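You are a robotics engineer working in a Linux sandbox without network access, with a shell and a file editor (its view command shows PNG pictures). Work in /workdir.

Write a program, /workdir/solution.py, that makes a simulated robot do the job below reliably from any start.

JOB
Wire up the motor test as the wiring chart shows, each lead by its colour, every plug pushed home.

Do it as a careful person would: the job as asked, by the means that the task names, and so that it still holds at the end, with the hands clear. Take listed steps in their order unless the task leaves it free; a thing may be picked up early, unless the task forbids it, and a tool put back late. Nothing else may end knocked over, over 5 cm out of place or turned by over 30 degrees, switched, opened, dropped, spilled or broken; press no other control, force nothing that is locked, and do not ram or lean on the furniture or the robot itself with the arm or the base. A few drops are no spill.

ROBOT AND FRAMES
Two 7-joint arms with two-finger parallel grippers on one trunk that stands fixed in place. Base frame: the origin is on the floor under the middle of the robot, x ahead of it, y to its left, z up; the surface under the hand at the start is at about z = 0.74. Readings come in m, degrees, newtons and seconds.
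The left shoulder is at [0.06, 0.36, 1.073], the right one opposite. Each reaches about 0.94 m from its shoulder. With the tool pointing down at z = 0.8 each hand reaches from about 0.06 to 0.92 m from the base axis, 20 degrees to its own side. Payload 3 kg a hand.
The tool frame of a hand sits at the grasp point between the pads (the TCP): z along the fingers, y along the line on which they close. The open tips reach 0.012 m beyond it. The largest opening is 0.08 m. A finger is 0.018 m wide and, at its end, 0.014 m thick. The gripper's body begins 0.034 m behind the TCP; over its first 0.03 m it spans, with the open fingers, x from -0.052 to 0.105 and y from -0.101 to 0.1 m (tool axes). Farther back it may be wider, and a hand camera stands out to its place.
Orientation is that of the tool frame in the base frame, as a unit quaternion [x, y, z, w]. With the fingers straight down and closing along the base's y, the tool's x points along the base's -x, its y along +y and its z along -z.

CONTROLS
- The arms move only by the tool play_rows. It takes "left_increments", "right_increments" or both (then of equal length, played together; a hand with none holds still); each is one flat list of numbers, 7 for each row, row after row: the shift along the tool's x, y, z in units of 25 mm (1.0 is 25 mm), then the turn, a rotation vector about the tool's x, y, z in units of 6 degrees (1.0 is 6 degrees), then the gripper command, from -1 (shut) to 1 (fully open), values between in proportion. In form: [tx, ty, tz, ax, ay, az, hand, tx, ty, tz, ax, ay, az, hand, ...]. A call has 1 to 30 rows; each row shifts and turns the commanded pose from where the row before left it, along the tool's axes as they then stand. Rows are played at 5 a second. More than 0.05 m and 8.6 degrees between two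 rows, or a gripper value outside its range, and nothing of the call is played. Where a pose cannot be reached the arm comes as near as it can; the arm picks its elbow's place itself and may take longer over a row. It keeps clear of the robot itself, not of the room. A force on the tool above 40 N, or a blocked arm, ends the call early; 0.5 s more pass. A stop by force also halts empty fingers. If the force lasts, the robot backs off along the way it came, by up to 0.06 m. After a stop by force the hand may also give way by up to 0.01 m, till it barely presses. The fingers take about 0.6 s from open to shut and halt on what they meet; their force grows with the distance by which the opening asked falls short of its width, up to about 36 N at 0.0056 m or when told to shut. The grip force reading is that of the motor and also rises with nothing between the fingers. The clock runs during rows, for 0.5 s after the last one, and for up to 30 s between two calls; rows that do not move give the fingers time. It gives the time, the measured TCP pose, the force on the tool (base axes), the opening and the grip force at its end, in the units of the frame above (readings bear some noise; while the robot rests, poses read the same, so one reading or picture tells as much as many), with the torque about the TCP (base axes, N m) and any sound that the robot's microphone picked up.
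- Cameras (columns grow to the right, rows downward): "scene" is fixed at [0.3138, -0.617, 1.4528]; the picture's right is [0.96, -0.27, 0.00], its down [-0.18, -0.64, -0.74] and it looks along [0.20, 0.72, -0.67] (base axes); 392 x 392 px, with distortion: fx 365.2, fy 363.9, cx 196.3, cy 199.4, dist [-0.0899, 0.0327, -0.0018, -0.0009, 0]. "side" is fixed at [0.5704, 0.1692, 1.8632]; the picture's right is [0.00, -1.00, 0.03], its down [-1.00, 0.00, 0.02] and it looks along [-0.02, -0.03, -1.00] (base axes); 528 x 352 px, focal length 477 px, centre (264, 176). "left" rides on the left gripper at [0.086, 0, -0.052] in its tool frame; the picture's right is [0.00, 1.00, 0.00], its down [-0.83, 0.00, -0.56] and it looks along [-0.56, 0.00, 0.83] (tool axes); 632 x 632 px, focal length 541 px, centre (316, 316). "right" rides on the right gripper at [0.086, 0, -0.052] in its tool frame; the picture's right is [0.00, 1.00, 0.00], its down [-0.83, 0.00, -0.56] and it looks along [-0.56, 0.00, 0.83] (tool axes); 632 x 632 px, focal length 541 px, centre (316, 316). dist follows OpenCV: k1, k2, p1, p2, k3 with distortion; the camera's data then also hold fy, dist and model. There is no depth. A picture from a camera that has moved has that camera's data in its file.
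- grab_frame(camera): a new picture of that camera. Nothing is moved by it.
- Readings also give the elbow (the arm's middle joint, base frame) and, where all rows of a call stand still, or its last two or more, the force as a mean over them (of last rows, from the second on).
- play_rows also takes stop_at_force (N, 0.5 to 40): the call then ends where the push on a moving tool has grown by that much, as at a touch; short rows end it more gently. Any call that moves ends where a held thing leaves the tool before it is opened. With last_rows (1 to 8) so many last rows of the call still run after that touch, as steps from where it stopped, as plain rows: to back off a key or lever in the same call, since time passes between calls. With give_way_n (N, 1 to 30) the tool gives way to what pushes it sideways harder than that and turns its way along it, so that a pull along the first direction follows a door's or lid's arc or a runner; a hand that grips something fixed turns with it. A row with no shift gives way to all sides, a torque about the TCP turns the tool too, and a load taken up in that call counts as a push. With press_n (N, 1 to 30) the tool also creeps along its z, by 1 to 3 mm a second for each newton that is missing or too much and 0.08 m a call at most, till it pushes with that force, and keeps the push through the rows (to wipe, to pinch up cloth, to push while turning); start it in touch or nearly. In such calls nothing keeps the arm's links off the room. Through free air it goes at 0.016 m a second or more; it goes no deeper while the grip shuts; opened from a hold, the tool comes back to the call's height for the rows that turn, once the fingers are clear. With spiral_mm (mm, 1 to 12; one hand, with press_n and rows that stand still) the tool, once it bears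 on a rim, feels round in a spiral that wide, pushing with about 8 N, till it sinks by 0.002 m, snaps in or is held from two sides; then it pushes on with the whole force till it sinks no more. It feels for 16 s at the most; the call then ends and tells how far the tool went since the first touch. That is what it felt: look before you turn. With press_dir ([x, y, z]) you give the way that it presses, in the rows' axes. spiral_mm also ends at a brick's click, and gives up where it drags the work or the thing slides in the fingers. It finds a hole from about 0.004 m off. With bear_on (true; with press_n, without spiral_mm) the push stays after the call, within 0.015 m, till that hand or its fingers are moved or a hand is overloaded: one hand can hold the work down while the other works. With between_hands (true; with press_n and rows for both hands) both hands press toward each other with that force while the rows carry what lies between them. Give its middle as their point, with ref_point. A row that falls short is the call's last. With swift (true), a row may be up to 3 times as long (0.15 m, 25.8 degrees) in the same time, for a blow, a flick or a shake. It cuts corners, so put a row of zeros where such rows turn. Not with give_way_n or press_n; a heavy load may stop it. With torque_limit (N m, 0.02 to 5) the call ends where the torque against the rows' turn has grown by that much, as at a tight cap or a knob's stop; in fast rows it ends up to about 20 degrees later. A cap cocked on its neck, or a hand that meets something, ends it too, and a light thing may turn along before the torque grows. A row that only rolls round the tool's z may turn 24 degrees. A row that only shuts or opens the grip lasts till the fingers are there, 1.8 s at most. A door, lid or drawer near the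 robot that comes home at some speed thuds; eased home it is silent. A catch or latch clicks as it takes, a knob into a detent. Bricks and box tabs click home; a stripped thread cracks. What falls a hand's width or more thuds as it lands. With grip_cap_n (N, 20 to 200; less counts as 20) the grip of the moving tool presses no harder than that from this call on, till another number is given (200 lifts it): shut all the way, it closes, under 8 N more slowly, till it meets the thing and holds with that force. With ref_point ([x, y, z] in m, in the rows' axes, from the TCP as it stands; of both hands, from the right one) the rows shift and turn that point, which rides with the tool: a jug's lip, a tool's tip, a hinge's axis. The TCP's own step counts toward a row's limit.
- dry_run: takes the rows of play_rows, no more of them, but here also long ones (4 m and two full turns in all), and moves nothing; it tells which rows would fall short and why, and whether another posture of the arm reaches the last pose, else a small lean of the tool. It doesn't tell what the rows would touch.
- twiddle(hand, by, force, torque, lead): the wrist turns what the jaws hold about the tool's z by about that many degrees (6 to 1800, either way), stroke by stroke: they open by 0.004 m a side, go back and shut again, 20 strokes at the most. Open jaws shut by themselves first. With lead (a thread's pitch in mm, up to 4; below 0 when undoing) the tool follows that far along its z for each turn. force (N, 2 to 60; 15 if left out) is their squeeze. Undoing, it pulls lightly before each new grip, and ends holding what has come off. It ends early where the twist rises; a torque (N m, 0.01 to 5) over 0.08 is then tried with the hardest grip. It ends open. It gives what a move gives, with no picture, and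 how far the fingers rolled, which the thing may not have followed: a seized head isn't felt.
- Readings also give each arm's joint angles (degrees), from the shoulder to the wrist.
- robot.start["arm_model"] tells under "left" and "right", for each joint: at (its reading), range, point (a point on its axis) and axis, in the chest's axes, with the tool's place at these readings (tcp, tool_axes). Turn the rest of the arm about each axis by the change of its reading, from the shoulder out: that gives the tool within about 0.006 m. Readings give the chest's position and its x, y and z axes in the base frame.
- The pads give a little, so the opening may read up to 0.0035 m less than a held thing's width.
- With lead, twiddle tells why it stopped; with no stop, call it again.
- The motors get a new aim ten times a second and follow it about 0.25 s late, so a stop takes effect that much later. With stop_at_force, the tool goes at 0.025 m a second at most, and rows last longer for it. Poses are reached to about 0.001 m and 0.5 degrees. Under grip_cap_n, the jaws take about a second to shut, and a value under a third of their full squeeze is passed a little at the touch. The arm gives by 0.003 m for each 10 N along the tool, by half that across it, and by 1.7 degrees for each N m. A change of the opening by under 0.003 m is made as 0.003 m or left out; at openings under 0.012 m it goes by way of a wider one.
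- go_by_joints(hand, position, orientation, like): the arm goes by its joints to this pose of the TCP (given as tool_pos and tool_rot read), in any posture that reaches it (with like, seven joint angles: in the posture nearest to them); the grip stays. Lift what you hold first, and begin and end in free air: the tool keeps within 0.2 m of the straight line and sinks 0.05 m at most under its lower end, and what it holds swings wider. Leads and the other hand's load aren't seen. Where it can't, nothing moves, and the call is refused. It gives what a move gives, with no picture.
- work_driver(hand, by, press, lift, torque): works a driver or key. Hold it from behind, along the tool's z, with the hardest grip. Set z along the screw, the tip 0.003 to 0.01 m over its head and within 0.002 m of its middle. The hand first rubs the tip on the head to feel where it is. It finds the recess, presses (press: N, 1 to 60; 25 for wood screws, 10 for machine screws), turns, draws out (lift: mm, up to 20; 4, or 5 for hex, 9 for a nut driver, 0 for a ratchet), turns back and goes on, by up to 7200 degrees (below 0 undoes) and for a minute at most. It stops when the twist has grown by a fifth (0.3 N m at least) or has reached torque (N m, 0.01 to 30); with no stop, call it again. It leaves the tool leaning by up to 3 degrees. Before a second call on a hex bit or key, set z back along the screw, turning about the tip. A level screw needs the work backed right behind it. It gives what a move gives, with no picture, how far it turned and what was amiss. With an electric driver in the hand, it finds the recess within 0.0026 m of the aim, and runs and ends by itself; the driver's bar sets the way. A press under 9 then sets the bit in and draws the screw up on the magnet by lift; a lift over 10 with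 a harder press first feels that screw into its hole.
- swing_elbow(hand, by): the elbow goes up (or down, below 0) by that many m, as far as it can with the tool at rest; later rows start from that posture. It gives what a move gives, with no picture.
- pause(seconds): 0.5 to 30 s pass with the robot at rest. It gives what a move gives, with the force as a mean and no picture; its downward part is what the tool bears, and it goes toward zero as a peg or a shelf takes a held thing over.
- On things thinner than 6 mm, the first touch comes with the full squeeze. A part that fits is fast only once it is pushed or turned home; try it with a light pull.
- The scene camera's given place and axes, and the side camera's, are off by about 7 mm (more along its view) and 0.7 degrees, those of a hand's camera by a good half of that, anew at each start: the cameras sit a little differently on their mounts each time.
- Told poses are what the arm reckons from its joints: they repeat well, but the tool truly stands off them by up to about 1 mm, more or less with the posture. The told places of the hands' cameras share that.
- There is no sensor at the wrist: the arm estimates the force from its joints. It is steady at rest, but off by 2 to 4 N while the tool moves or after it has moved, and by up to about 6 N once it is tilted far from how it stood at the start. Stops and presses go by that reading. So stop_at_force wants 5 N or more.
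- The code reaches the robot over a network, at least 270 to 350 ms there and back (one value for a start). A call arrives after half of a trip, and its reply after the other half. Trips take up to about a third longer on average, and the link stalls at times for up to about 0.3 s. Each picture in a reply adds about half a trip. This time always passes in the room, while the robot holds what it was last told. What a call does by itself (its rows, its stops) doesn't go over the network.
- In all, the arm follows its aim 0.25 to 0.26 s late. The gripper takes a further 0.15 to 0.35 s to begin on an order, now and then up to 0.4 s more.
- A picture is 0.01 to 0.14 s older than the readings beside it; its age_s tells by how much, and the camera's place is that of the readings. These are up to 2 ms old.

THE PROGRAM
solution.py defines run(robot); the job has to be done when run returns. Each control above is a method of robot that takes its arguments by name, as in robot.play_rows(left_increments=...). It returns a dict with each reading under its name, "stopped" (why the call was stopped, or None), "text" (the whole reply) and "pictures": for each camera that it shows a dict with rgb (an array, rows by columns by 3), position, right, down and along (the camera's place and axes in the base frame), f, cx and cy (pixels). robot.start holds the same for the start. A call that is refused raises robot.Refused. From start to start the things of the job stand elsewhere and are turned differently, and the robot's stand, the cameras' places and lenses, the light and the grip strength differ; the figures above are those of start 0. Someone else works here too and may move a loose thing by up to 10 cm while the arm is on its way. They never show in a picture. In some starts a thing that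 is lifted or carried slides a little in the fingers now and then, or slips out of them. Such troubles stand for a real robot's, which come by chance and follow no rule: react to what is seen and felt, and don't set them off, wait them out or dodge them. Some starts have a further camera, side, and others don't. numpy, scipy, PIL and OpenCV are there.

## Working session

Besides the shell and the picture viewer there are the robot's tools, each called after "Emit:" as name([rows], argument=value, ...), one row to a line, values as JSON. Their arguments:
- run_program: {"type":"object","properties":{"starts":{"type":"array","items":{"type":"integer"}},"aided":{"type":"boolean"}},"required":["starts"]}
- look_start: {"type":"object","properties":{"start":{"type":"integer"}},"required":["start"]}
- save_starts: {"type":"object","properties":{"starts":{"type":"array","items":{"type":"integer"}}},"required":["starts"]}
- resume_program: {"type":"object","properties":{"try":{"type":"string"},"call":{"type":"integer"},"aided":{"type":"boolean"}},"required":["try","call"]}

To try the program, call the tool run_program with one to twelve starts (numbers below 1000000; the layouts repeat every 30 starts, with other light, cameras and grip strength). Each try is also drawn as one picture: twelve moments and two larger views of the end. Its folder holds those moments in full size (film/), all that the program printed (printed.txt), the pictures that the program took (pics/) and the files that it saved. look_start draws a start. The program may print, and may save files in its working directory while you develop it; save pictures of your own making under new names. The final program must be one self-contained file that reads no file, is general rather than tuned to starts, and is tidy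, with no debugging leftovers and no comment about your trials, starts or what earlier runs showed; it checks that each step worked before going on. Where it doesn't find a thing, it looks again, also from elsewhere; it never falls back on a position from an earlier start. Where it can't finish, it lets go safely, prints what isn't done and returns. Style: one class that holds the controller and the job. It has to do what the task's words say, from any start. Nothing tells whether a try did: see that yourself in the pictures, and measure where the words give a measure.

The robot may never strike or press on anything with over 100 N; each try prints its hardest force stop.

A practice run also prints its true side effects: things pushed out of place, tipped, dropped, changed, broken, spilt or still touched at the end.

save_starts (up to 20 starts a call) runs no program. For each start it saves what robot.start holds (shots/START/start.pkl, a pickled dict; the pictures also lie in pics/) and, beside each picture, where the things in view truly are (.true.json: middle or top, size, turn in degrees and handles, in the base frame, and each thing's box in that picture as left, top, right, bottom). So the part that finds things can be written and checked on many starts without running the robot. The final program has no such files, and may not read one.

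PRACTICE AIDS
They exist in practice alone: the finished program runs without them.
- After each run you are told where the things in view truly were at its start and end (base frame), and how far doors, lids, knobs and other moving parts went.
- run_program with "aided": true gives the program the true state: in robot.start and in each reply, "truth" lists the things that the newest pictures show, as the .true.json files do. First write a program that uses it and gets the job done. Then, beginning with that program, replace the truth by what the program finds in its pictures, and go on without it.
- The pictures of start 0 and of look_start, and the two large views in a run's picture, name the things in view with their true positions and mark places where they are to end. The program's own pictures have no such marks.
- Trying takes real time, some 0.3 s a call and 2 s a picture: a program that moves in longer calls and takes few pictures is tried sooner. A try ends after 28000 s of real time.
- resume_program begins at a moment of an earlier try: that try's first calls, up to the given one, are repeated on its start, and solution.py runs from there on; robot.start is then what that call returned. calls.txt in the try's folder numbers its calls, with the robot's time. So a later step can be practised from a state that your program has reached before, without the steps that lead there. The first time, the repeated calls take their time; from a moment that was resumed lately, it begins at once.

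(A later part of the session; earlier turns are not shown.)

```bash
cd /workdir; cat dev/lg.sh dev/an.sh; dev/lg.sh 033_start28 0 2000 'move|fingers|peck|held|ring|swing|hindrance|box |rise|press|dots|chart|calibr' 220 | head -90
```

```text
#!/bin/bash
# usage: lg.sh run from to [pattern to drop]
awk -v a=$2 -v b=$3 '$1+0>=a && $1+0<=b' /workdir/runs/$1/log.txt | grep -v "${4:- box \|dots\|chart\|{.bla}" | cut -c1-${5:-190}
#!/bin/bash
for r in /workdir/runs/$1_start*; do echo "## $(basename $r) pecks $(grep -c peck $r/log.txt) sweeps $(grep -c ' sweep' $r/log.txt) $(grep ' seated' $r/log.txt | tail -1 | grep -o '0\.[0-9]*' | sort | head -2 | tr '\n' ' ')"; grep "SETBACK\|SPRANG\|RUNUP\|SLID\|STOP\|shake\|outward\|REFUSED\|False\|press 30\|Trace\|Error" $r/log.txt | cut -c1-${2:-150}; done
  1    2    move left [0.5746 0.47   1.1541] [ 0.  0. 22.] err [-0.2 -0.2 -0.3] F [-0.2 -0.5 -1.4] w 0.044 q [ -4   8  -7  93  -3 100 -11]
  1    2    move right [ 0.5746 -0.36    1.1541] [ 0.  0. 22.] err [-0.  -0.1 -0.7] F [-0.9  0.4  1.8] w 0.044 q [  8   7  -9  96   1 100  -1]
  4    6    move left [0.6346 0.24   1.1541] [ 0.  0. 22.] err [ 0.3 -0.5 -0.8] F [ 1.5 -0.2  0. ] w 0.044 q [  8  21   2  75   3 105  11]
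  4    6    move right [ 0.6346 -0.1     1.1541] [ 0.  0. 22.] err [ 0.2  0.6 -0.6] F [-0.8  1.1  2.7] w 0.044 q [ 21  31   1  60   8 109  23]
  7   10    move left [0.3542 0.2    1.1171] [0. 0. 3.] err [0.2 0.7 0.8] F [-0.4  0.6  0.2] w 0.044 q [ 15 -39  10 147   8  75  21]
  7   10    move right [ 0.3542 -0.14    1.1171] [0. 0. 3.] err [ 2.2  0.7 -0.1] F [-1.5 -1.2  0.8] w 0.044 q [ 29 -32   6 142   5  72  32]
  9   10 calibrate left [-1.91 -5.15 -3.63 -0.02] 0.42 [0.97 0.99 1.04] [131. 102.  66.]
  9   10 calibrate right [ -6.24  -2.04 -12.61   0.05] 0.44 [0.97 1.01 1.01] [133. 102.  69.]
  9   10 box supply [(([0.691, 0.156]), 4, (0.91)), (([0.633, 0.155]), 3, (-0.07)), (([0.623, 0.116]), 36, (-0.04))]
  9   10 box switch [(([0.707, 0.021]), 1, (1.33)), (([0.72 , 0.061]), -36, (0.72)), (([ 0.65 , -0.155]), 21, (0.46))]
  9   10 box ammeter [(([ 0.697, -0.106]), -3, (1.22)), (([ 0.502, -0.095]), -9, (0.89)), (([ 0.705, -0.073]), -30, (0.47))]
  9   10 box voltmeter [(([ 0.502, -0.095]), -9, (1.23)), (([ 0.51 , -0.064]), -36, (0.62)), (([ 0.494, -0.124]), 15, (0.61))]
  9   10 box stand [(([0.563, 0.101]), 0, (1.1)), (([0.553, 0.143]), 1, (0.54)), (([0.559, 0.067]), 3, (0.41))]
 10   30    swing right [ 0.42 -0.48  1.1 ] [90.  0.  0.] [ -17  -31   -2  145   -1   66 -108] None
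 11   32    move left [0.6241 0.0821 1.1944] [-12.   0. -12.] err [-0.3 -2.   1.8] F [ 0.1 -0.2 -0.8] w 0.044 q [14  5 14 97 -5 66 17]
 12   32 dots [('bla', 1.0), ('bla', 1.0), ('red', 1.0), ('red', 1.0), ('yel', 1.0), ('yel', 1.0), ('blu', 1.0), ('blu', 1.0), ('gre', 1.0), ('gre', 1.0), ('pur', 1.0), ('pur', 1.0)]
 12   32 chart 0.008378252520865437 ['bla', 'red', 'red', 'yel', 'blu', 'yel'] [('pur', (0.107)), ('bla', (0.064)), ('gre', (0.106)), ('blu', (0.064)), ('pur', (0.109)), ('gre', (0.11))]
 12   32 {'black': ['supply NEG', 'stand A'], 'red': ['supply POS', 'switch IN'], 'yellow': ['switch OUT', 'ammeter POS'], 'blue': ['ammeter NEG', 'stand B'], 'green': ['stand D', 'voltmeter POS'], 'purple': ['stand C', 
 12   32 ===== green ['stand D', 'voltmeter POS']
 12   32    hindrance 0 -0.045 0.00 0.00 1.00
 13   48    move left [0.4372 0.2168 0.8552] [30.  0.  0.] err [ 0.2  0.3 -1.5] F [-0.5 -0.9  0.3] w 0.02 q [  8   2  12 156  -1  22  52]
 14   48    hindrance 0 -0.045 0.00 0.00 1.00
 14   48 grasp green left [0.4376 0.2193 0.755 ] [30.  0.  0.]  0 cost 8.0 score 0.97 [0.4376 0.2193 0.7458] -150 TRUE [([0.434, 0.218, 0.746], -150.0, 90), ([0.456, 0.184, 0.746], -147.0, 90)]
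 15   53    move left [0.4376 0.2193 0.79  ] [30.  0.  0.] err [0.3 0.  0.5] F [ 0.1  1.3 -1.6] w 0.02 q [ 11  15   7 154 -11  11  58]
 16   56    move left [0.4376 0.2193 0.755 ] [30.  0.  0.] err [0.1 0.2 0.4] F [1.9 0.1 0.3] w 0.02 q [ 15  22   3 152 -13   6  60]
 17   58    fingers left 0 0.0106 39.0
 18   60    move left [0.4376 0.2193 0.805 ] [30.  0.  0.] err [-0.6  0.2 -0.2] F [ 1.4  0.5 -1.9] w 0.0106 q [ 10  12   9 155  -9  13  57]
 18   60 outward {'stand'} 9 [0.5676 0.2823 0.773 ] 0.85
 19   63    move left [0.5676 0.2823 0.85  ] [30.  0.  0.] err [ 1.  -0.1 -0.1] F [-0.6 -1.2 -1.1] w 0.0106 q [  1  17   7 135  -4  29  41]
 20   67    move right [0.5678 0.1313 0.849 ] [ 90.   0. -25.] err [2.  0.  1.1] F [-2.1 -1.5  1.1] w 0.0701 q [ 20  42  24 102  10  24 -62]
 21   70    move right [0.5678 0.1313 0.804 ] [ 90.   0. -25.] err [-0.  -0.2 -0.9] F [0.6 0.5 2.3] w 0.0701 q [ 21  47  24 101  10  20 -63]
 22   73    fingers right 0 0.0418 38.4
 23   74    move right [0.5678 0.1313 0.826 ] [ 90.   0. -25.] err [-0.7 -0.4 -1.1] F [ -0.2  -4.1 -15.8] w 0.0419 q [ 20  44  25 103  10  20 -63]
 24   77    move left [0.5687 0.2821 0.97  ] [30.  0.  0.] err [ 0.3 -0.1  0. ] F [-0.6 -0.6 -1.5] w 0.0106 q [  1   2   8 132   0  46  39]
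 25   80    move left [0.5193 0.2897 1.32  ] [20.  0.  0.] err [ 0.3 -1.2  0.3] F [ 0.  -0.2 -0.8] w 0.0106 q [  1 -14   6  97   1  97  27]
 26   82    move right [0.5678 0.1313 0.802 ] [ 90.   0. -25.] err [-0.3  0.7  1.8] F [ -3.2   1.7 -11. ] w 0.0418 q [ 21  47  24 101   9  20 -63]
 27   84    fingers right 0.07 0.0698 0.0
 28   86    move right [0.5674 0.1311 0.97  ] [ 90.  -0. -25.] err [ 1.4 -0.8 -1.7] F [-1.1 -0.8  0.2] w 0.0698 q [ 17  29  27 103  10  35 -59]
 29   88    swing right [ 0.42 -0.48  1.1 ] [90.  0.  0.] [ -17  -31   -1  145    0   66 -108] None
 29   88 spot [0.34  0.14  0.746] cost 0.0 room 0.169 apart 0.104 anchor 0.235
 30   92    move left [0.3007 0.1709 1.22  ] [20.  0.  0.] err [ 0.1 -0.6 -0.6] F [ 0.7 -2.   0.8] w 0.0106 q [ 10 -49  18 136  14  91  42]
 31   92 held score 4.02 sides 0.68 face 1.00 front [12.2 -0.3 10. ] slant 89.2 TRUE [[4.0, 0.1, 8.4, -160.0, 90]]
 31   92 spot [0.4   0.38  0.746] cost 0.0 room 0.192 apart 0.066 anchor 0.247
 32   98    swing left [0.4  0.38 0.97] [-104.    0.    0.] [ 24 -32 -30 163 -21  48 -91] None
 33  100    move left [0.4   0.38  0.796] [-104.    0.    0.] err [0.8 0.1 0.5] F [ 0.9 -1.1  1.9] w 0.0106 q [  32   10  -27  164   30    9 -129]
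 34  103    move left [0.4   0.38  0.758] [-104.    0.    0.] err [ 0.5 -1.2  0.1] F [ 0.1 -0.2  1. ] w 0.0106 q [  15   19   -7  159   48    3 -144]
 35  104    fingers left 0.026 0.0256 0.0
 36  106    move left [0.4004 0.3789 0.87  ] [-104.   -0.   -0.] err [-0.1  0.6 -0.7] F [ 0.7  0.1 -0.1] w 0.0256 q [ 36 -13 -45 166 -23  25 -92]
 37  107    move left [0.4003 0.3795 0.95  ] [-104.   -0.    0.] err [-0.7  0.6  1. ] F [ 0.7 -1.   0.5] w 0.0256 q [ 30 -31 -37 164 -26  45 -88]
 38  111    swing right [ 0.42 -0.48  1.1 ] [0. 0. 0.] [-20 -31   2 145   1  66 -19] None
 39  113    swing left [0.42 0.48 1.1 ] [0. 0. 0.] [-18 -31   0 145   0  66 -19] None
 40  115    move left [0.5746 0.47   1.1541] [ 0.  0. 22.] err [-0.4  0.4 -0.9] F [ 1.  -0.3 -0.3] w 0.0435 q [-16   8   6  93  -5 100 -10]
 40  115    move right [ 0.5746 -0.36    1.1541] [ 0.  0. 22.] err [ 0.5 -0.3  0.1] F [-1.9 -1.9  1.8] w 0.0438 q [-13   7  14  95  -1 100   1]
 43  119    move left [0.6346 0.24   1.1541] [ 0.  0. 22.] err [-0.6  0.1  0.7] F [ 0.7  1.6 -0.2] w 0.0435 q [ -1  22  14  75   0 106  13]
 43  119    move right [ 0.6346 -0.1     1.1541] [ 0.  0. 22.] err [-0.5 -1.2  1.1] F [0.7 1.3 2.8] w 0.0438 q [  8  32  21  60  -1 109  28]
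 46  123    move left [0.3542 0.2    1.1171] [0. 0. 3.] err [-0.  -0.2 -0.9] F [ 0.3 -0.6 -1.7] w 0.0435 q [  5 -41  19 147  14  76  16]
 46  123    move right [ 0.3542 -0.14    1.1171] [0. 0. 3.] err [-0.  -0.1  0. ] F [-0.1 -1.7  0. ] w 0.0438 q [  9 -36  23 142  15  74  23]
 48  123 box ammeter [(([ 0.697, -0.106]), -3, (1.22)), (([ 0.502, -0.095]), -9, (0.89)), (([ 0.706, -0.074]), -27, (0.46))]
 48  123 ===== green ['stand D', 'voltmeter POS']
 49  141    swing right [ 0.42 -0.48  1.1 ] [90.  0.  0.] [ -17  -31   -2  145   -1   66 -107] None
 50  143    move left [0.3782 0.38   1.0511] [ 0.  0. 15.] err [0.1 0.6 0.5] F [ 0.8 -0.8  0.3] w 0.0435 q [ -6 -30   2 149   0  76  -4]
 51  143    hindrance 0 -0.045 0.00 0.00 0.65
 52  147    swing left [0.4069 0.3767 0.97  ] [-84.   0.   0.] [ 25 -30 -31 162 -20  47 -71] None
 53  148    move left [0.4069 0.3767 0.8552] [-84.   0.   0.] err [0.2 0.2 0.4] F [-0.6 -0.6 -0.5] w 0.0195 q [ 32  -7 -38 165 -12  20 -78]
 54  148    hindrance 0 -0.045 0.00 0.00 0.71
 54  148 grasp green left [0.405  0.3778 0.755 ] [-84.   0.   0.]  0 cost 2.0 score 0.75 [0.405  0.3778 0.7458] 96 TRUE [([0.406, 0.382, 0.746], -84.0, 90), ([0.329, 0.098, 0.746], -114.0, 90)]
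 55  151    move left [0.405  0.3778 0.79  ] [-84.   0.   0.] err [ 0.6 -0.6  0.2] F [0.7 1.9 0.9] w 0.0195 q [  24   11  -19  163   30    8 -109]
 56  154    move left [0.405  0.3778 0.755 ] [-84.   0.   0.] err [-0.3  0.5 -0.3] F [-0.3 -1.   0.1] w 0.0195 q [  10   19   -3  159   41    2 -118]
 57  155    fingers left 0 0.0104 39.0
 58  157    move left [0.405  0.3778 0.805 ] [-84.   0.   0.] err [-0.1 -0.1  0.1] F [-0.1  0.6 -1.1] w 0.0104 q [  29    7  -27  164   20   10 -101]
 59  160    move left [0.4049 0.3777 0.97  ] [-84.   0.   0.] err [-0.2 -0.7  0.2] F [ 0.   0.8 -0.9] w 0.0104 q [ 26 -31 -32 162 -22  48 -70]
 60  163    swing left [0.4047 0.377  0.9702] [35.  0.  0.] [-28 -30  28 162  19  47  18] None
 61  166    move left [0.355  0.3751 1.32  ] [20.  0.  0.] err [-0.4  1.5 -0.7] F [ 1.8  0.1 -0.2] w 0.0104 q [-26 -44  12 119   9 104   5]
 61  166 spot [0.36  0.18  0.746] cost 0.0 room 0.149 apart 0.098 anchor 0.245
 62  168    move left [0.3171 0.2057 1.22  ] [20.  0.  0.] err [-0.2 -0.1  0.2] F [ 2.2 -0.4  1.3] w 0.0104 q [-20 -58  30 136  25  98  20]
 63  172    move left [0.4799 0.1185 1.0296] [90.  0. 35.] err [ 0.6 -0.5  0.6] F [ 1.6 -0.5 -0.8] w 0.0104 q [-45 -26  62 140  67  63  68]
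 63  172    move right [ 0.4799 -0.1061  1.0875] [ 90.   0. -75.] err [-0.   0.   0.5] F [-1.2 -0.2  3.4] w 0.0258 q [  15  -10   -4  144   86   72 -131]
 64  172 held score 4.00 sides 0.67 face 1.00 front [12.  -0.5  9.1] slant 90.1 TRUE [[4.2, -0.5, 8.0, 36.0, 125]]
 65  176    move right [0.4811 0.0876 1.0353] [ 90.   0. -75.] err [0.9 0.4 0.3] F [-1.2 -1.9  3.1] w 0.0258 q [  28    8    9  129  107   54 -138]
 66  178    fingers right 0 0.0022 39.2
 67  180    fingers left 0.03 0.0304 0.1
 68  183    move left [0.4811 0.1202 1.0176] [ 90.   0. 125.] err [-0.4  0.  -0.3] F [ 1.3 -2.8 -3.3] w 0.0304 q [-44  39  46 138  88  99  16]
 69  183 held score 0.00 sides 0.83 face 1.00 front [-0.1 -0.4 23.5] slant -0.0 TRUE [[1.1, -1.3, 12.0, 36.0, 125]]
 70  185    move left [0.4811 0.118  1.0186] [ 90.   0. 125.] err [ 0.4  0.6 -0.4] F [ 0.5 -2.1 -4.1] w 0.0304 q [-44  38  47 138  89  98  16]
 71  187    fingers left 0 0.011 39.1
 72  188    fingers right 0.026 0.0262 0.1
 73  190    move right [0.4811 0.0274 1.0517] [ 90.   0. -75.] err [-0.5 -0.1 -0.1] F [-1.9 -0.3  1.8] w 0.0262 q [  24    1    6  136  102   59 -136]
 74  194    move left [0.4817 0.1184 1.0186] [45.  0.  0.] err [ 0.   0.2 -0.3] F [0.1 0.3 0.1] w 0.0112 q [-32 -14  61 134  15  54  64]
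 74  194    move right [ 0.42 -0.48  1.1 ] [90.  0.  0.] err [ 3.3 -0.3  2.2] F [ 0.4 -1.4  1.1] w 0.0262 q [ -14  -31   -4  144   -2   67 -106]
 74  194 insert stand D left yaw -160.0
```

```bash
cd /workdir; dev/lg.sh 033_start29 0 2000 'move|fingers|peck|held|ring|swing|hindrance|box |rise|press|dots|chart|calibr' 220 | head -90; ls runs/033_start28 runs/033_start28/film
```

```text
  1    2    move left [0.5746 0.47   1.1541] [ 0.  0. 22.] err [-0.9 -0.7  0.9] F [-0.3 -0.3 -0.3] w 0.044 q [ -3   8  -8  93  -3 100 -11]
  1    2    move right [ 0.5746 -0.36    1.1541] [ 0.  0. 22.] err [-0.5 -0.3 -0.1] F [-1.8 -2.1  1. ] w 0.044 q [  0   6   0  96   0 100   0]
  4    5    move left [0.6346 0.24   1.1541] [ 0.  0. 22.] err [ 1.5  1.1 -2.1] F [-1.1  0.7 -1.4] w 0.044 q [  9  22   1  74   3 106  11]
  4    5    move right [ 0.6346 -0.1     1.1541] [ 0.  0. 22.] err [1.  1.1 0.2] F [-0.2 -1.6  0.3] w 0.044 q [ 16  32   9  59   4 110  25]
  7    9    move left [0.3542 0.2    1.1171] [0. 0. 3.] err [0.9 0.4 0.1] F [ 0.  -0.3 -1.6] w 0.044 q [ 16 -39   9 147   7  75  21]
  7    9    move right [ 0.3542 -0.14    1.1171] [0. 0. 3.] err [ 1.5 -0.6  0.1] F [-2.1 -0.3  0.5] w 0.044 q [ 20 -33  14 142  10  73  28]
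  9    9 calibrate left [-4.2  -3.11  0.41 -0.28] 0.36 [1.02 0.99 0.99] [148. 121.  82.]
  9    9 calibrate right [ 2.37  0.96 -4.62  0.11] 0.43 [1. 1. 1.] [158. 127.  86.]
  9    9 box supply [(([0.795, 0.058]), 1, (0.66)), (([0.737, 0.059]), 3, (-0.05)), (([0.755, 0.083]), -24, (-0.07))]
  9    9 box switch [(([ 0.814, -0.085]), -3, (1.29)), (([ 0.829, -0.123]), 36, (0.7)), (([ 0.766, -0.272]), 36, (0.39))]
  9    9 box ammeter [(([ 0.805, -0.209]), 0, (1.21)), (([ 0.606, -0.217]), -4, (0.9)), (([ 0.815, -0.178]), -24, (0.5))]
  9    9 box voltmeter [(([ 0.606, -0.217]), -4, (1.23)), (([ 0.611, -0.186]), -27, (0.61)), (([ 0.608, -0.249]), 21, (0.6))]
  9    9 box stand [(([ 0.675, -0.012]), 0, (1.07)), (([0.668, 0.024]), 9, (0.55)), (([ 0.674, -0.043]), 0, (0.43))]
 10   29    swing right [ 0.42 -0.48  1.1 ] [90.  0.  0.] [ -17  -31   -1  145   -1   66 -108] None
 11   32    move left [ 0.7302 -0.0205  1.1944] [-12.   0. -12.] err [-0.3  0.3  1.9] F [-0.7  0.  -1.3] w 0.044 q [ 24  42  14  42 -14  85  22]
 12   32 dots [('bla', 1.0), ('bla', 1.0), ('red', 1.0), ('red', 1.0), ('yel', 1.0), ('yel', 1.0), ('blu', 1.0), ('blu', 1.0), ('gre', 1.0), ('gre', 0.99), ('pur', 1.0), ('pur', 0.99)]
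 12   32 chart 0.008289050137688533 ['bla', 'red', 'red', 'yel', 'blu', 'yel'] [('pur', (0.109)), ('bla', (0.066)), ('gre', (0.109)), ('blu', (0.067)), ('pur', (0.112)), ('gre', (0.114))]
 12   32 {'black': ['supply NEG', 'stand A'], 'red': ['supply POS', 'switch IN'], 'yellow': ['switch OUT', 'ammeter POS'], 'blue': ['ammeter NEG', 'stand B'], 'green': ['stand D', 'voltmeter POS'], 'purple': ['stand C', 
 12   32 ===== green ['stand D', 'voltmeter POS']
 12   32    hindrance 0 0.04 0.00 0.11 0.98
 12   32    hindrance 0 0.06 0.00 0.11 0.98
 12   32    hindrance 0 -0.045 0.00 0.11 0.88
 13   48    move left [0.6184 0.1919 0.8552] [-19.   0.   0.] err [ 0.1 -0.9  0.4] F [-0.9  0.3 -0.1] w 0.0199 q [  6  25  11 120  -8  36   4]
 14   48    hindrance -0.004 0 0.18 0.21 0.63
 14   48    hindrance 0 -0.045 0.09 0.21 0.72
 14   48    hindrance -0.004 0 0.00 0.16 0.77
 14   48    hindrance 0 0.04 0.00 0.21 0.96
 14   48    hindrance 0 0.06 0.00 0.21 0.97
 14   48    hindrance 0 -0.045 0.00 0.21 0.81
 14   48 grasp green left [0.6167 0.1915 0.7551] [-16.   0.   0.]  0 cost 14.8 score 0.64 [0.6167 0.1915 0.7459] 164 TRUE [([0.613, 0.193, 0.746], -198.0, 90), ([0.601, 0.155, 0.746], -198.0, 90)]
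 15   53    move left [0.6167 0.1915 0.7901] [-16.   0.   0.] err [-1.1  0.  -0.2] F [-0.3 -0.7 -0.1] w 0.0199 q [  7  33   9 120 -10  28   7]
 16   56    move left [0.6167 0.1915 0.7551] [-16.   0.   0.] err [0.6 0.4 1. ] F [-0.6  0.   1. ] w 0.0202 q [  8  37   8 118 -10  25   8]
 17   57    fingers left 0 0.0106 35.7
 18   59    move left [0.6167 0.1915 0.8051] [-16.   0.   0.] err [-0.4 -0.6 -0.4] F [ 0.4  0.6 -4.2] w 0.0109 q [  8  31   9 120 -10  30   7]
 18   59 outward {'stand', 'supply'} 8 [0.7994 0.1886 0.8101] 0.85
 19   62    move left [0.7994 0.1886 0.85  ] [-17.   0.   0.] err [ 0.3  0.6 -0.6] F [-1.  -0.3  0. ] w 0.0106 q [ 7 54  8 69 -8 58  0]
 20   66    move right [0.6799 0.018  0.849 ] [ 90.   0. -25.] err [ 1.3 -0.6 -2.2] F [-0.4 -0.4  0.9] w 0.07 q [ 12  45  19  94  16  34 -77]
 21   69    move right [0.6799 0.018  0.804 ] [ 90.   0. -25.] err [ 0.7 -0.2  1.5] F [-1.1 -0.2  0.8] w 0.07 q [ 12  50  19  92  16  30 -79]
 22   72    fingers right 0 0.0417 35.4
 23   73    move right [0.6799 0.018  0.826 ] [ 90.   0. -25.] err [ 1.4 -0.5 -0.2] F [ -1.3  -2.6 -15.3] w 0.042 q [ 12  47  20  93  16  32 -78]
 24   75    move left [0.7996 0.1891 0.97  ] [-17.   0.   0.] err [ 0.6 -0.2 -0.4] F [ 1.   0.6 -5.4] w 0.0106 q [ 7 46  9 65 -7 70 -1]
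 25   79    move left [0.6329 0.2276 1.32  ] [20.  0.  0.] err [-0.4 -2.1  0.7] F [ 1.8 -0.8 -3.4] w 0.0106 q [ 10  11   5  67  -1 102  34]
 26   81    move right [0.6799 0.018  0.802 ] [ 90.   0. -25.] err [0.9 0.5 3.3] F [ 0.3  4.  -9.2] w 0.0417 q [ 12  50  20  92  16  30 -79]
 27   83    fingers right 0.07 0.0697 0.0
 28   87    move right [ 0.42 -0.48  1.1 ] [90.  0.  0.] err [ -0.4  -5.6 -11.6] F [0.4 1.3 1. ] w 0.0697 q [ -18  -30   -1  146    1   64 -110]
 29   88    swing right [ 0.42 -0.48  1.1 ] [90.  0.  0.] [ -18  -31    0  145    0   67 -108] None
 29   88 spot [0.44  0.02  0.746] cost 0.0 room 0.152 apart 0.115 anchor 0.240
 30   92    move left [0.4027 0.0533 1.22  ] [20.  0.  0.] err [-0.1 -0.7  1.5] F [ 0.1  1.9 -1.3] w 0.0106 q [ 21 -19  18 116   6  83  57]
 31   92 held score 3.96 sides 0.58 face 0.86 front [13.2 -0.3  8.7] slant 90.0 TRUE [[3.9, -0.3, 8.5, -160.0, 91]]
 31   92 spot [0.44  0.26  0.746] cost 0.0 room 0.152 apart 0.136 anchor 0.240
 32   98    swing left [0.44 0.26 0.97] [-90.   0.   0.] [ 22 -18  -8 155  -4  43 -73] None
 33   99    move left [0.44   0.26   0.7947] [-90.   0.   0.] err [-0.8  0.8  0.2] F [-0.7  0.   0.8] w 0.0109 q [ 22  13  -6 156   7  11 -81]
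 34  102    move left [0.44   0.26   0.7567] [-90.   0.   0.] err [ 0.5 -0.   0.8] F [-0.7  0.6  2.6] w 0.0106 q [ 20  21  -3 154   9   6 -81]
 35  104    fingers left 0.026 0.0258 0.1
 36  105    move left [0.4402 0.2598 0.87  ] [-90.  -0.   0.] err [ 0.3  0.5 -0.2] F [-1.2 -0.7 -1.4] w 0.0258 q [ 24  -2 -10 158  -2  25 -74]
 37  107    move left [0.4405 0.2603 0.95  ] [-90.  -0.   0.] err [ 0.1 -0.1 -0.5] F [-0.3  1.  -0.1] w 0.0258 q [ 24 -15  -9 155  -4  40 -72]
 38  110    swing right [ 0.42 -0.48  1.1 ] [0. 0. 0.] [-19 -31   0 145   0  66 -19] None
 39  111    move left [0.4406 0.2602 0.97  ] [-90.  -0.   0.] err [-0.4  0.4  0.1] F [ 0.9 -0.1  0. ] w 0.0258 q [ 23 -18  -9 154  -4  44 -72]
 40  113    swing left [0.42 0.48 1.1 ] [0. 0. 0.] [-18 -31   0 145   0  66 -18] None
 41  116    move left [0.5746 0.47   1.1541] [ 0.  0. 22.] err [-0.  -0.3 -1.5] F [0.8 0.5 0.7] w 0.0437 q [-15   8   5  93  -4 100 -10]
 41  116    move right [ 0.5746 -0.36    1.1541] [ 0.  0. 22.] err [ 0.4 -2.  -0.6] F [-0.6 -1.2  2.2] w 0.0437 q [-12   7  12  95  -1 101   1]
 44  119    move left [0.6346 0.24   1.1541] [ 0.  0. 22.] err [ 0.8  0.1 -1. ] F [-0.5  2.  -0.8] w 0.0437 q [  0  22  14  75   0 106  14]
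 44  119    move right [ 0.6346 -0.1     1.1541] [ 0.  0. 22.] err [-0.1  0.8 -0.1] F [-0.4 -2.   1.2] w 0.0437 q [  9  32  20  60  -1 109  28]
 47  123    move left [0.3542 0.2    1.1171] [0. 0. 3.] err [-0.   0.2  0.1] F [-0.6  0.2 -0.5] w 0.0437 q [  5 -41  19 147  14  76  15]
 47  123    move right [ 0.3542 -0.14    1.1171] [0. 0. 3.] err [ 1.8  0.1 -1.1] F [-0.8 -1.4  0.8] w 0.0437 q [  9 -35  23 143  15  74  23]
 49  123 ===== green ['stand D', 'voltmeter POS']
 50  137    swing right [ 0.42 -0.48  1.1 ] [90.  0.  0.] [ -16  -31   -2  145   -1   66 -108] None
 51  139    move left [0.4182 0.26   1.0511] [ 0.  0. 15.] err [-0.8  0.1  0.9] F [-0.3  1.1 -1.5] w 0.0437 q [ -1 -22  14 141   8  74   8]
 52  139    hindrance 0 0 0.00 0.02 0.66
 52  139    hindrance 0 0 0.00 0.17 0.81
 52  139    hindrance -0.004 0 0.00 0.24 0.81
 53  144    swing left [0.4397 0.2612 0.97  ] [-88.   0.   0.] [ 19 -18  -5 155  -2  44 -72] None
 54  146    move left [0.4397 0.2612 0.8552] [-88.   0.   0.] err [-0.4 -0.2 -0. ] F [0.6 0.2 0.6] w 0.0196 q [ 20   0  -5 158   0  22 -74]
 55  146    hindrance 0 0 0.00 0.10 0.80
 55  146    hindrance -0.004 0 0.00 0.21 0.63
 55  146 grasp green left [0.4367 0.2534 0.7554] [-90.   0.   0.]  0 cost 4.3 score 0.93 [0.4367 0.2574 0.7461] 90 TRUE [([0.438, 0.264, 0.75], 90.0, 87), ([0.491, 0.092, 0.746], -144.0, 90)]
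 56  148    move left [0.4367 0.2534 0.8254] [-90.   0.   0.] err [ 0.5  0.5 -0.1] F [-0.2  0.7 -0.9] w 0.0196 q [ 20   6  -4 157   1  16 -75]
 57  152    move left [0.4367 0.2534 0.7554] [-90.   0.   0.] err [ 0.2 -0.  -0.1] F [-0.2  1.8  2. ] w 0.0196 q [ 17  21  -1 154   4   5 -77]
 58  154    fingers left 0 0.0106 36.1
 59  155    move left [0.4367 0.2534 0.8054] [-90.   0.   0.] err [-0.6  0.1 -0.1] F [ 0.5  0.6 -1.7] w 0.0104 q [ 22  10  -5 157   5  13 -78]
 60  158    move left [0.4361 0.2535 0.97  ] [-90.   0.   0.] err [-0.6 -0.2 -0.1] F [ 0.4 -0.4 -0.4] w 0.0104 q [ 22 -18  -6 155  -3  44 -72]
 61  162    swing left [0.4355 0.2533 0.9699] [35.  0.  0.] [ -5 -20  22 155  10  44  43] None
 62  164    move left [0.388  0.2671 1.32  ] [20.  0.  0.] err [ 0.9  1.5 -0.9] F [-0.5 -0.1 -0.8] w 0.0104 q [ -2 -36  11 115   6 100  28]
 62  164 spot [0.44  0.02  0.746] cost 0.0 room 0.152 apart 0.076 anchor 0.240
 63  168    move left [0.4027 0.0533 1.22  ] [20.  0.  0.] err [-0.  -0.3 -0.1] F [0.1 0.8 0. ] w 0.0104 q [  1 -22  34 116  12  84  51]
 64  170    move left [0.55   0.0791 1.027 ] [90.  0. 35.] err [ 0.5  0.6 -0.3] F [-0.9  0.6  0.8] w 0.0106 q [ -6   2  30 128  46  45  81]
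 64  170    move right [ 0.55   -0.1495  1.0875] [ 90.   0. -75.] err [ 1.  -1.7 -0.3] F [ 0.3 -0.4 -0.2] w 0.0258 q [  10    0   -7  132   81   77 -130]
 65  170 held score 3.53 sides 0.42 face 0.79 front [17.9  0.7  6. ] slant 84.9 TRUE [[10.1, 0.5, 4.2, -86.0, 122]]
 66  174    move right [0.5499 0.0458 1.0363] [ 90.   0. -80.] err [-0.3  0.6 -0. ] F [-0.6 -1.4 -0.1] w 0.0258 q [  21   14    6  123  102   64 -138]
 67  176    fingers right 0 0.0106 35.8
runs/033_start28:
calls.txt
film
film.png
log.txt
pics
printed.txt
solution.py
tape.pkl

runs/033_start28/film:
00_0s.png
01_63s.png
02_92s.png
03_149s.png
04_211s.png
05_294s.png
06_374s.png
07_519s.png
08_709s.png
09_925s.png
10_1028s.png
11_1182s.png
```

```bash
cd /workdir; cat > dev/ev.sh <<'E'
#!/bin/bash
# usage: ev.sh run from to [width]
awk -v a=$2 -v b=$3 '$1+0>=a && $1+0<=b' /workdir/runs/$1/log.txt | grep -E "=====| grasp |SETBACK|SLID|STOP| spot | home |outward|sweep|REFUSED|seated" | sed -E 's/ +/ /g; s/TRUE.*//' | cut -c1-${4:-130}
E
chmod +x dev/ev.sh; dev/ev.sh 033_start28 200 2000; echo; dev/ev.sh 033_start29 60 2000 110
```

```text
205 477 home stand C True [-1.4 0.1 14.2] tip_error 3.4
207 481 ===== black ['supply NEG', 'stand A']
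210 493 grasp black left [ 0.4743 -0.2326 0.755 ] [11. 0. 0.] 0 cost 3.0 score 0.89 [ 0.4743 -0.2326 0.7458] 179 
216 508 spot [0.36 0.14 0.746] cost 0.0 room 0.148 apart 0.207 anchor 0.240
238 556 home stand A True [-0.1 0.6 13.6] tip_error 3.1
240 561 ===== black ['supply NEG']
245 572 grasp black left [0.3738 0.073 0.755 ] [37. 0. 0.] 0 cost 1.5 score 0.86 [0.3738 0.073 0.7458] -143 
271 629 home supply NEG True [ 0.6 0.2 13.4] tip_error 2.7
273 633 ===== blue ['ammeter NEG', 'stand B']
276 640 grasp blue left [0.6632 0.4568 0.7551] [-17. 0. 0.] 0 cost 1.6 score 0.93 [0.6632 0.4568 0.7459] 163 
278 645 STOP stopped in row 7 (left hand): the force on the tool changed by as much as was asked; the commanded pose now lies on t
279 647 STOP stopped in row 3 (left hand): the force on the tool changed by as much as was asked; the commanded pose now lies on t
279 647 SETBACK the fingers did not close on the blue plug alone 
280 649 ===== blue ['ammeter NEG', 'stand B']
282 652 grasp blue left [0.6517 0.4185 0.7551] [-17. 0. 0.] 0 cost 1.6 score 0.91 [0.6517 0.4185 0.7459] 163 
284 658 STOP stopped in row 7 (left hand): the force on the tool changed by as much as was asked; the commanded pose now lies on t
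285 659 STOP stopped in row 3 (left hand): the force on the tool changed by as much as was asked; the commanded pose now lies on t
285 659 SETBACK the fingers did not close on the blue plug alone 
286 661 ===== blue ['ammeter NEG', 'stand B']
288 664 grasp blue left [0.6632 0.4568 0.7551] [-17. 0. 0.] RUNUP 0.04 cost 5.6 score 0.93 [0.6632 0.4568 0.7459] 163 
295 683 spot [0.36 0.08 0.746] cost 0.0 room 0.147 apart 0.261 anchor 0.241
319 735 home stand B True [ 0.2 0.1 13.5] tip_error 2.3
321 739 ===== blue ['ammeter NEG']
327 752 grasp blue right [0.3838 0.1184 0.7551] [-22. 0. 0.] 0 cost 1.3 score 0.97 [0.3838 0.1184 0.7459] 158 
355 813 home ammeter NEG True [ 0.1 0.1 13.9] tip_error 1.4
357 817 ===== red ['supply POS', 'switch IN']
361 826 grasp red left [0.4789 0.3651 0.7551] [-16. 0. 0.] RUNUP 0.04 cost 7.5 score 0.69 [0.4789 0.3651 0.7459] 164 
366 842 SETBACK the fingers did not close on the red plug alone 
378 859 ===== red ['supply POS', 'switch IN']
381 871 grasp red left [0.4796 0.365 0.7551] [-17. 0. 0.] 0 cost 6.2 score 0.68 [0.4796 0.365 0.7459] 163 
385 885 SETBACK the fingers did not close on the red plug alone 
386 888 ===== red ['supply POS', 'switch IN']
388 891 grasp red left [0.5037 0.3461 0.7551] [-27. 0. 0.] RUNUP 0.06 cost 9.7 score 0.43 [0.5037 0.3461 0.7459] 153 
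396 912 spot [0.64 0.36 0.746] cost 0.0 room 0.133 apart 0.140 anchor 0.239
421 960 SETBACK the pin of the red plug was missed 
421 960 spot [0.4 0.36 0.746] cost 0.0 room 0.130 apart 0.063 anchor 0.240
427 974 ===== red ['supply POS', 'switch IN']
433 983 grasp red left [0.3813 0.3602 0.755 ] [-2. 0. 0.] 0 cost 1.3 score 0.87 [0.3813 0.3602 0.7458] 178 
439 998 spot [0.64 0.36 0.746] cost 0.0 room 0.133 apart 0.140 anchor 0.239
484 1078 home supply POS True [-3. 0.8 15.9] tip_error 3.1
486 1082 ===== red ['switch IN']
517 1142 SETBACK no red plug could be found and taken 
537 1174 seated {'stand D': 0.98, 'voltmeter POS': 0.96, 'voltmeter NEG': 0.98, 'stand C': 0.96, 'stand A': 0.97, 'supply NEG': 0.

 62 164 spot [0.44 0.02 0.746] cost 0.0 room 0.152 apart 0.076 anchor 0.240
 91 223 home stand D True [ 0.7 0.2 13. ] tip_error 1.3
 93 227 ===== green ['voltmeter POS']
 99 240 grasp green right [0.4564 0.112 0.755 ] [-43. 0. 0.] 0 cost 4.6 score 0.93 [0.4564 0.112 0.7458] 101 
101 247 STOP stopped in row 15 (right hand): the force on the tool changed by as much as was asked; the comman
102 248 STOP stopped in row 2 (right hand): the force on the tool changed by as much as was asked; the command
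102 248 SETBACK the fingers did not close on the green plug alone 
103 250 ===== green ['voltmeter POS']
107 257 grasp green right [0.4566 0.1116 0.7551] [-31. 0. 0.] 0 cost 12.6 score 0.72 [0.4566 0.1116 0.7459] 10
109 263 STOP stopped in row 15 (right hand): the force on the tool changed by as much as was asked; the comman
110 264 STOP stopped in row 2 (right hand): the force on the tool changed by as much as was asked; the command
110 264 SETBACK the fingers did not close on the green plug alone 
111 267 ===== green ['voltmeter POS']
116 278 grasp green left [0.4551 0.112 0.755 ] [-79. 0. 0.] RUNUP 0.04 cost 13.1 score 0.96 [0.4551 0.112 0.74
123 296 spot [ 0.42 -0.02 0.746] cost 0.0 room 0.132 apart 0.095 anchor 0.238
128 307 ===== green ['voltmeter POS']
134 320 grasp green right [ 0.414 -0.0272 0.755 ] [-52. -3. 0.] 0 cost 2.8 score 0.96 [ 0.4137 -0.0275 0.7459]
161 378 home voltmeter POS True [ 0.4 0.4 13.8] tip_error 1.9
163 382 ===== purple ['stand C', 'voltmeter NEG']
166 389 grasp purple right [ 0.6054 -0.3922 0.7552] [-5. 0. 0.] 0 cost 1.9 score 0.85 [ 0.6054 -0.3922 0.746 ]
172 403 spot [ 0.42 -0.04 0.746] cost 0.0 room 0.132 apart 0.094 anchor 0.238
195 454 home voltmeter NEG True [-0.2 -0. 13.6] tip_error 1.6
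197 458 ===== purple ['stand C']
203 471 grasp purple left [ 0.4739 -0.131 0.7553] [-44. 0. 0.] 0 cost 1.7 score 0.96 [ 0.4739 -0.131 0.7461] 1
230 530 home stand C True [ 0.4 0. 14. ] tip_error 1.3
232 534 ===== black ['supply NEG', 'stand A']
236 544 grasp black right [ 0.5286 -0.3491 0.755 ] [29. 0. 0.] 0 cost 8.6 score 0.86 [ 0.5286 -0.3491 0.7458] 
240 552 outward {'voltmeter'} 9 [ 0.6381 -0.3302 0.791 ] 0.85
244 562 spot [0.48 0. 0.746] cost 0.0 room 0.140 apart 0.112 anchor 0.242
246 565 spot [0.42 0.12 0.746] cost 0.5 room 0.132 apart 0.061 anchor 0.134
262 594 ===== black ['supply NEG', 'stand A']
268 613 grasp black left [ 0.4932 -0.0381 0.7551] [-155. 0. 0.] 0 cost 2.1 score 0.81 [ 0.4932 -0.0381 0.7459]
275 633 spot [0.48 0. 0.746] cost 0.0 room 0.140 apart 0.097 anchor 0.242
298 680 home stand A True [ 0.1 -0.3 13.9] tip_error 1.2
300 684 ===== black ['supply NEG']
305 695 grasp black left [0.5141 0.0411 0.755 ] [-40. 0. 0.] 0 cost 6.2 score 0.99 [0.5141 0.0411 0.7458] 140 
333 756 home supply NEG True [ 0.4 -0.2 13.7] tip_error 1.0
335 760 ===== blue ['ammeter NEG', 'stand B']
338 768 grasp blue left [0.6973 0.3574 0.7551] [24. 0. 0.] 0 cost 8.8 score 0.90 [0.6973 0.3574 0.7459] -156 
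344 784 spot [ 0.48 -0.02 0.746] cost 0.0 room 0.140 apart 0.103 anchor 0.238
345 788 spot [ 0.42 -0.12 0.746] cost 0.6 room 0.132 apart 0.085 anchor 0.117
350 798 ===== blue ['ammeter NEG', 'stand B']
356 814 grasp blue right [ 0.4226 -0.1254 0.7551] [29. 0. 0.] 0 cost 1.8 score 0.93 [ 0.4226 -0.1254 0.7459] -
363 832 spot [ 0.48 -0.02 0.746] cost 0.0 room 0.140 apart 0.103 anchor 0.238
386 880 home stand B True [ 0.4 -0.1 13.6] tip_error 1.3
388 884 ===== blue ['ammeter NEG']
393 894 grasp blue right [ 0.5342 -0.0363 0.7551] [-48. 0. 0.] 0 cost 5.1 score 0.92 [ 0.5342 -0.0363 0.7459] 
422 952 home ammeter NEG True [ 0.4 0.9 14.1] tip_error 1.4
424 957 ===== red ['supply POS', 'switch IN']
427 964 grasp red right [0.487 0.1288 0.7551] [98. 0. 0.] 0 cost 8.5 score 0.96 [0.487 0.1288 0.7459] -82 
434 982 spot [ 0.5 -0.06 0.746] cost 25.4 room 0.122 apart 0.081 anchor 0.315
435 984 spot [ 0.4 -0.28 0.746] cost 25.0 room 0.112 apart 0.104 anchor 0.242
441 997 ===== red ['supply POS', 'switch IN']
447 1010 grasp red right [ 0.4903 -0.1437 0.7553] [177. 0. 0.] 0 cost 9.1 score 0.89 [ 0.4903 -0.1437 0.7461] 
454 1030 spot [ 0.5 -0.06 0.746] cost 25.4 room 0.122 apart 0.081 anchor 0.315
455 1032 spot [ 0.46 -0.3 0.746] cost 25.0 room 0.126 apart 0.074 anchor 0.243
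461 1045 ===== red ['supply POS', 'switch IN']
466 1054 grasp red right [ 0.5261 -0.0724 0.7553] [10. 0. 0.] 0 cost 9.0 score 0.82 [ 0.5261 -0.0724 0.7461] -
472 1068 spot [ 0.5 -0.06 0.746] cost 25.4 room 0.122 apart 0.081 anchor 0.315
473 1070 spot [ 0.5 -0.34 0.746] cost 25.2 room 0.112 apart 0.089 anchor 0.280
479 1083 ===== red ['supply POS', 'switch IN']
485 1094 grasp red right [ 0.5099 -0.3423 0.7551] [55. 0. 0.] 0 cost 8.9 score 0.80 [ 0.5099 -0.3423 0.7459] -
492 1110 spot [ 0.5 -0.06 0.746] cost 25.4 room 0.122 apart 0.081 anchor 0.315
493 1113 spot [0.42 0.12 0.746] cost 25.2 room 0.132 apart 0.163 anchor 0.197
499 1124 ===== red ['supply POS', 'switch IN']
507 1147 grasp red right [ 0.5051 -0.0061 0.7551] [80. 0. 0.] 0 cost 8.6 score 0.91 [ 0.5051 -0.0061 0.7459] -
514 1166 spot [ 0.5 -0.06 0.746] cost 25.4 room 0.122 apart 0.081 anchor 0.315
515 1168 spot [ 0.42 -0.34 0.746] cost 25.3 room 0.132 apart 0.130 anchor 0.291
521 1180 ===== red ['supply POS', 'switch IN']
527 1189 grasp red right [ 0.4179 -0.3367 0.7551] [77. 0. 0.] 0 cost 10.4 score 0.94 [ 0.4179 -0.3367 0.7459] 
534 1207 spot [ 0.5 -0.06 0.746] cost 25.4 room 0.122 apart 0.081 anchor 0.315
535 1210 spot [ 0.4 -0.22 0.746] cost 25.3 room 0.112 apart 0.081 anchor 0.189
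541 1222 ===== yellow ['switch OUT', 'ammeter POS']
544 1229 grasp yellow right [ 0.67 -0.5204 0.7551] [20. 0. 0.] 0 cost 3.9 score 0.99 [ 0.67 -0.5204 0.7459] -1
550 1243 spot [ 0.66 -0.42 0.746] cost 25.0 room 0.152 apart 0.166 anchor 0.237
573 1292 home ammeter POS True [ 1. -0.2 13.9] tip_error 1.4
575 1296 ===== yellow ['switch OUT']
581 1309 grasp yellow right [ 0.7036 -0.3871 0.7551] [86. 0. 0.] 0 cost 8.8 score 0.90 [ 0.7036 -0.3871 0.7459
587 1323 spot [ 0.66 -0.42 0.746] cost 25.0 room 0.152 apart 0.166 anchor 0.237
593 1335 ===== yellow ['switch OUT']
597 1341 grasp yellow right [ 0.6636 -0.4315 0.7551] [4. 0. 0.] 0 cost 8.4 score 0.96 [ 0.6636 -0.4315 0.7459]
602 1352 spot [ 0.62 -0.38 0.746] cost 25.0 room 0.115 apart 0.112 anchor 0.236
607 1361 ===== yellow ['switch OUT']
611 1367 grasp yellow right [ 0.6211 -0.3845 0.7551] [21. 0. 0.] 0 cost 8.3 score 0.97 [ 0.6211 -0.3845 0.7459
616 1378 spot [ 0.56 -0.38 0.746] cost 25.2 room 0.119 apart 0.103 anchor 0.286
621 1388 ===== yellow ['switch OUT']
625 1393 grasp yellow right [ 0.5601 -0.3832 0.7551] [15. 0. 0.] 0 cost 8.6 score 0.88 [ 0.5601 -0.3832 0.7459
630 1404 spot [ 0.7 -0.38 0.746] cost 25.4 room 0.110 apart 0.162 anchor 0.181
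635 1414 ===== yellow ['switch OUT']
639 1420 grasp yellow right [ 0.7022 -0.3869 0.7551] [43. 0. 0.] 0 cost 8.3 score 0.99 [ 0.7022 -0.3869 0.7459
645 1434 spot [ 0.5 -0.34 0.746] cost 26.1 room 0.112 apart 0.089 anchor 0.323
650 1444 ===== yellow ['switch OUT']
654 1449 grasp yellow right [ 0.5024 -0.3436 0.7551] [-16. 0. 0.] 0 cost 8.1 score 0.95 [ 0.5024 -0.3436 0.745
659 1460 spot [ 0.52 -0.08 0.746] cost 27.2 room 0.102 apart 0.056 anchor 0.323
664 1470 ===== yellow ['switch OUT']
669 1477 grasp yellow right [ 0.5185 -0.081 0.7551] [-67. 0. 0.] 0 cost 8.1 score 0.99 [ 0.5185 -0.081 0.7459]
674 1488 spot [ 0.48 -0.28 0.746] cost 28.8 room 0.102 apart 0.046 anchor 0.328
680 1500 ===== yellow ['switch OUT']
684 1505 grasp yellow right [ 0.4806 -0.2827 0.7553] [7. 0. 0.] 0 cost 8.1 score 0.96 [ 0.4806 -0.2827 0.7461]
689 1516 spot [ 0.66 -0.42 0.746] cost 29.0 room 0.152 apart 0.166 anchor 0.237
694 1528 ===== yellow ['switch OUT']
698 1534 grasp yellow right [ 0.661 -0.4248 0.7551] [41. 0. 0.] 0 cost 8.5 score 0.94 [ 0.661 -0.4248 0.7459] 
704 1547 spot [ 0.62 -0.38 0.746] cost 29.0 room 0.115 apart 0.112 anchor 0.236
710 1559 ===== yellow ['switch OUT']
714 1564 grasp yellow right [ 0.6211 -0.3825 0.7551] [29. 0. 0.] 0 cost 8.3 score 0.97 [ 0.6211 -0.3825 0.7459
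720 1577 spot [ 0.66 -0.34 0.746] cost 29.1 room 0.072 apart 0.106 anchor 0.180
726 1589 ===== yellow ['switch OUT']
730 1593 grasp yellow right [ 0.6583 -0.3539 0.7551] [4. 6. 0.] 0 cost 9.9 score 0.96 [ 0.6582 -0.3529 0.7459]
735 1604 spot [ 0.56 -0.38 0.746] cost 29.2 room 0.119 apart 0.103 anchor 0.286
740 1614 ===== yellow ['switch OUT']
744 1619 grasp yellow right [ 0.5606 -0.3801 0.7551] [31. 0. 0.] 0 cost 8.3 score 0.94 [ 0.5606 -0.3801 0.7459
750 1632 spot [ 0.7 -0.38 0.746] cost 29.4 room 0.110 apart 0.162 anchor 0.181
756 1645 ===== red ['supply POS', 'switch IN']
761 1656 grasp red right [ 0.4883 -0.0483 0.755 ] [185. 0. 0.] 0 cost 9.2 score 0.77 [ 0.4883 -0.0483 0.7458] 
768 1677 spot [ 0.5 -0.06 0.746] cost 25.4 room 0.122 apart 0.081 anchor 0.315
769 1678 spot [0.48 0.12 0.746] cost 25.3 room 0.143 apart 0.106 anchor 0.181
774 1689 ===== red ['supply POS', 'switch IN']
781 1710 grasp red right [ 0.5414 -0.0601 0.7551] [92. 0. 0.] 0 cost 8.5 score 0.93 [ 0.5414 -0.0601 0.7459] -
788 1728 spot [ 0.5 -0.06 0.746] cost 25.4 room 0.122 apart 0.081 anchor 0.315
789 1730 spot [0.4 0.06 0.746] cost 25.4 room 0.112 apart 0.174 anchor 0.156
794 1740 ===== red ['supply POS', 'switch IN']
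801 1762 grasp red right [ 0.4881 -0.1195 0.7551] [35. 0. 0.] 0 cost 8.8 score 0.84 [ 0.4881 -0.1195 0.7459] -
808 1780 spot [ 0.5 -0.06 0.746] cost 25.4 room 0.122 apart 0.081 anchor 0.315
809 1782 spot [ 0.4 -0.16 0.746] cost 25.5 room 0.112 apart 0.085 anchor 0.141
815 1793 ===== red ['supply POS', 'switch IN']
823 1813 grasp red right [ 0.4896 -0.0481 0.755 ] [177. 0. 0.] 0 cost 8.5 score 0.92 [ 0.4896 -0.0481 0.7458] 
830 1835 spot [ 0.5 -0.06 0.746] cost 25.4 room 0.122 apart 0.081 anchor 0.315
831 1837 spot [0.46 0.06 0.746] cost 25.6 room 0.163 apart 0.114 anchor 0.126
836 1847 ===== red ['supply POS', 'switch IN']
845 1869 grasp red right [ 0.5176 -0.0852 0.7551] [201. 0. 0.] 0 cost 8.7 score 0.87 [ 0.5176 -0.0852 0.7459] 
852 1890 spot [ 0.5 -0.06 0.746] cost 25.4 room 0.122 apart 0.081 anchor 0.315
853 1892 spot [0.4 0. 0.746] cost 25.6 room 0.112 apart 0.175 anchor 0.117
873 1930 seated {'stand D': 0.96, 'voltmeter POS': 0.94, 'voltmeter NEG': 0.98, 'stand C': 0.98, 'stand A': 0.
```

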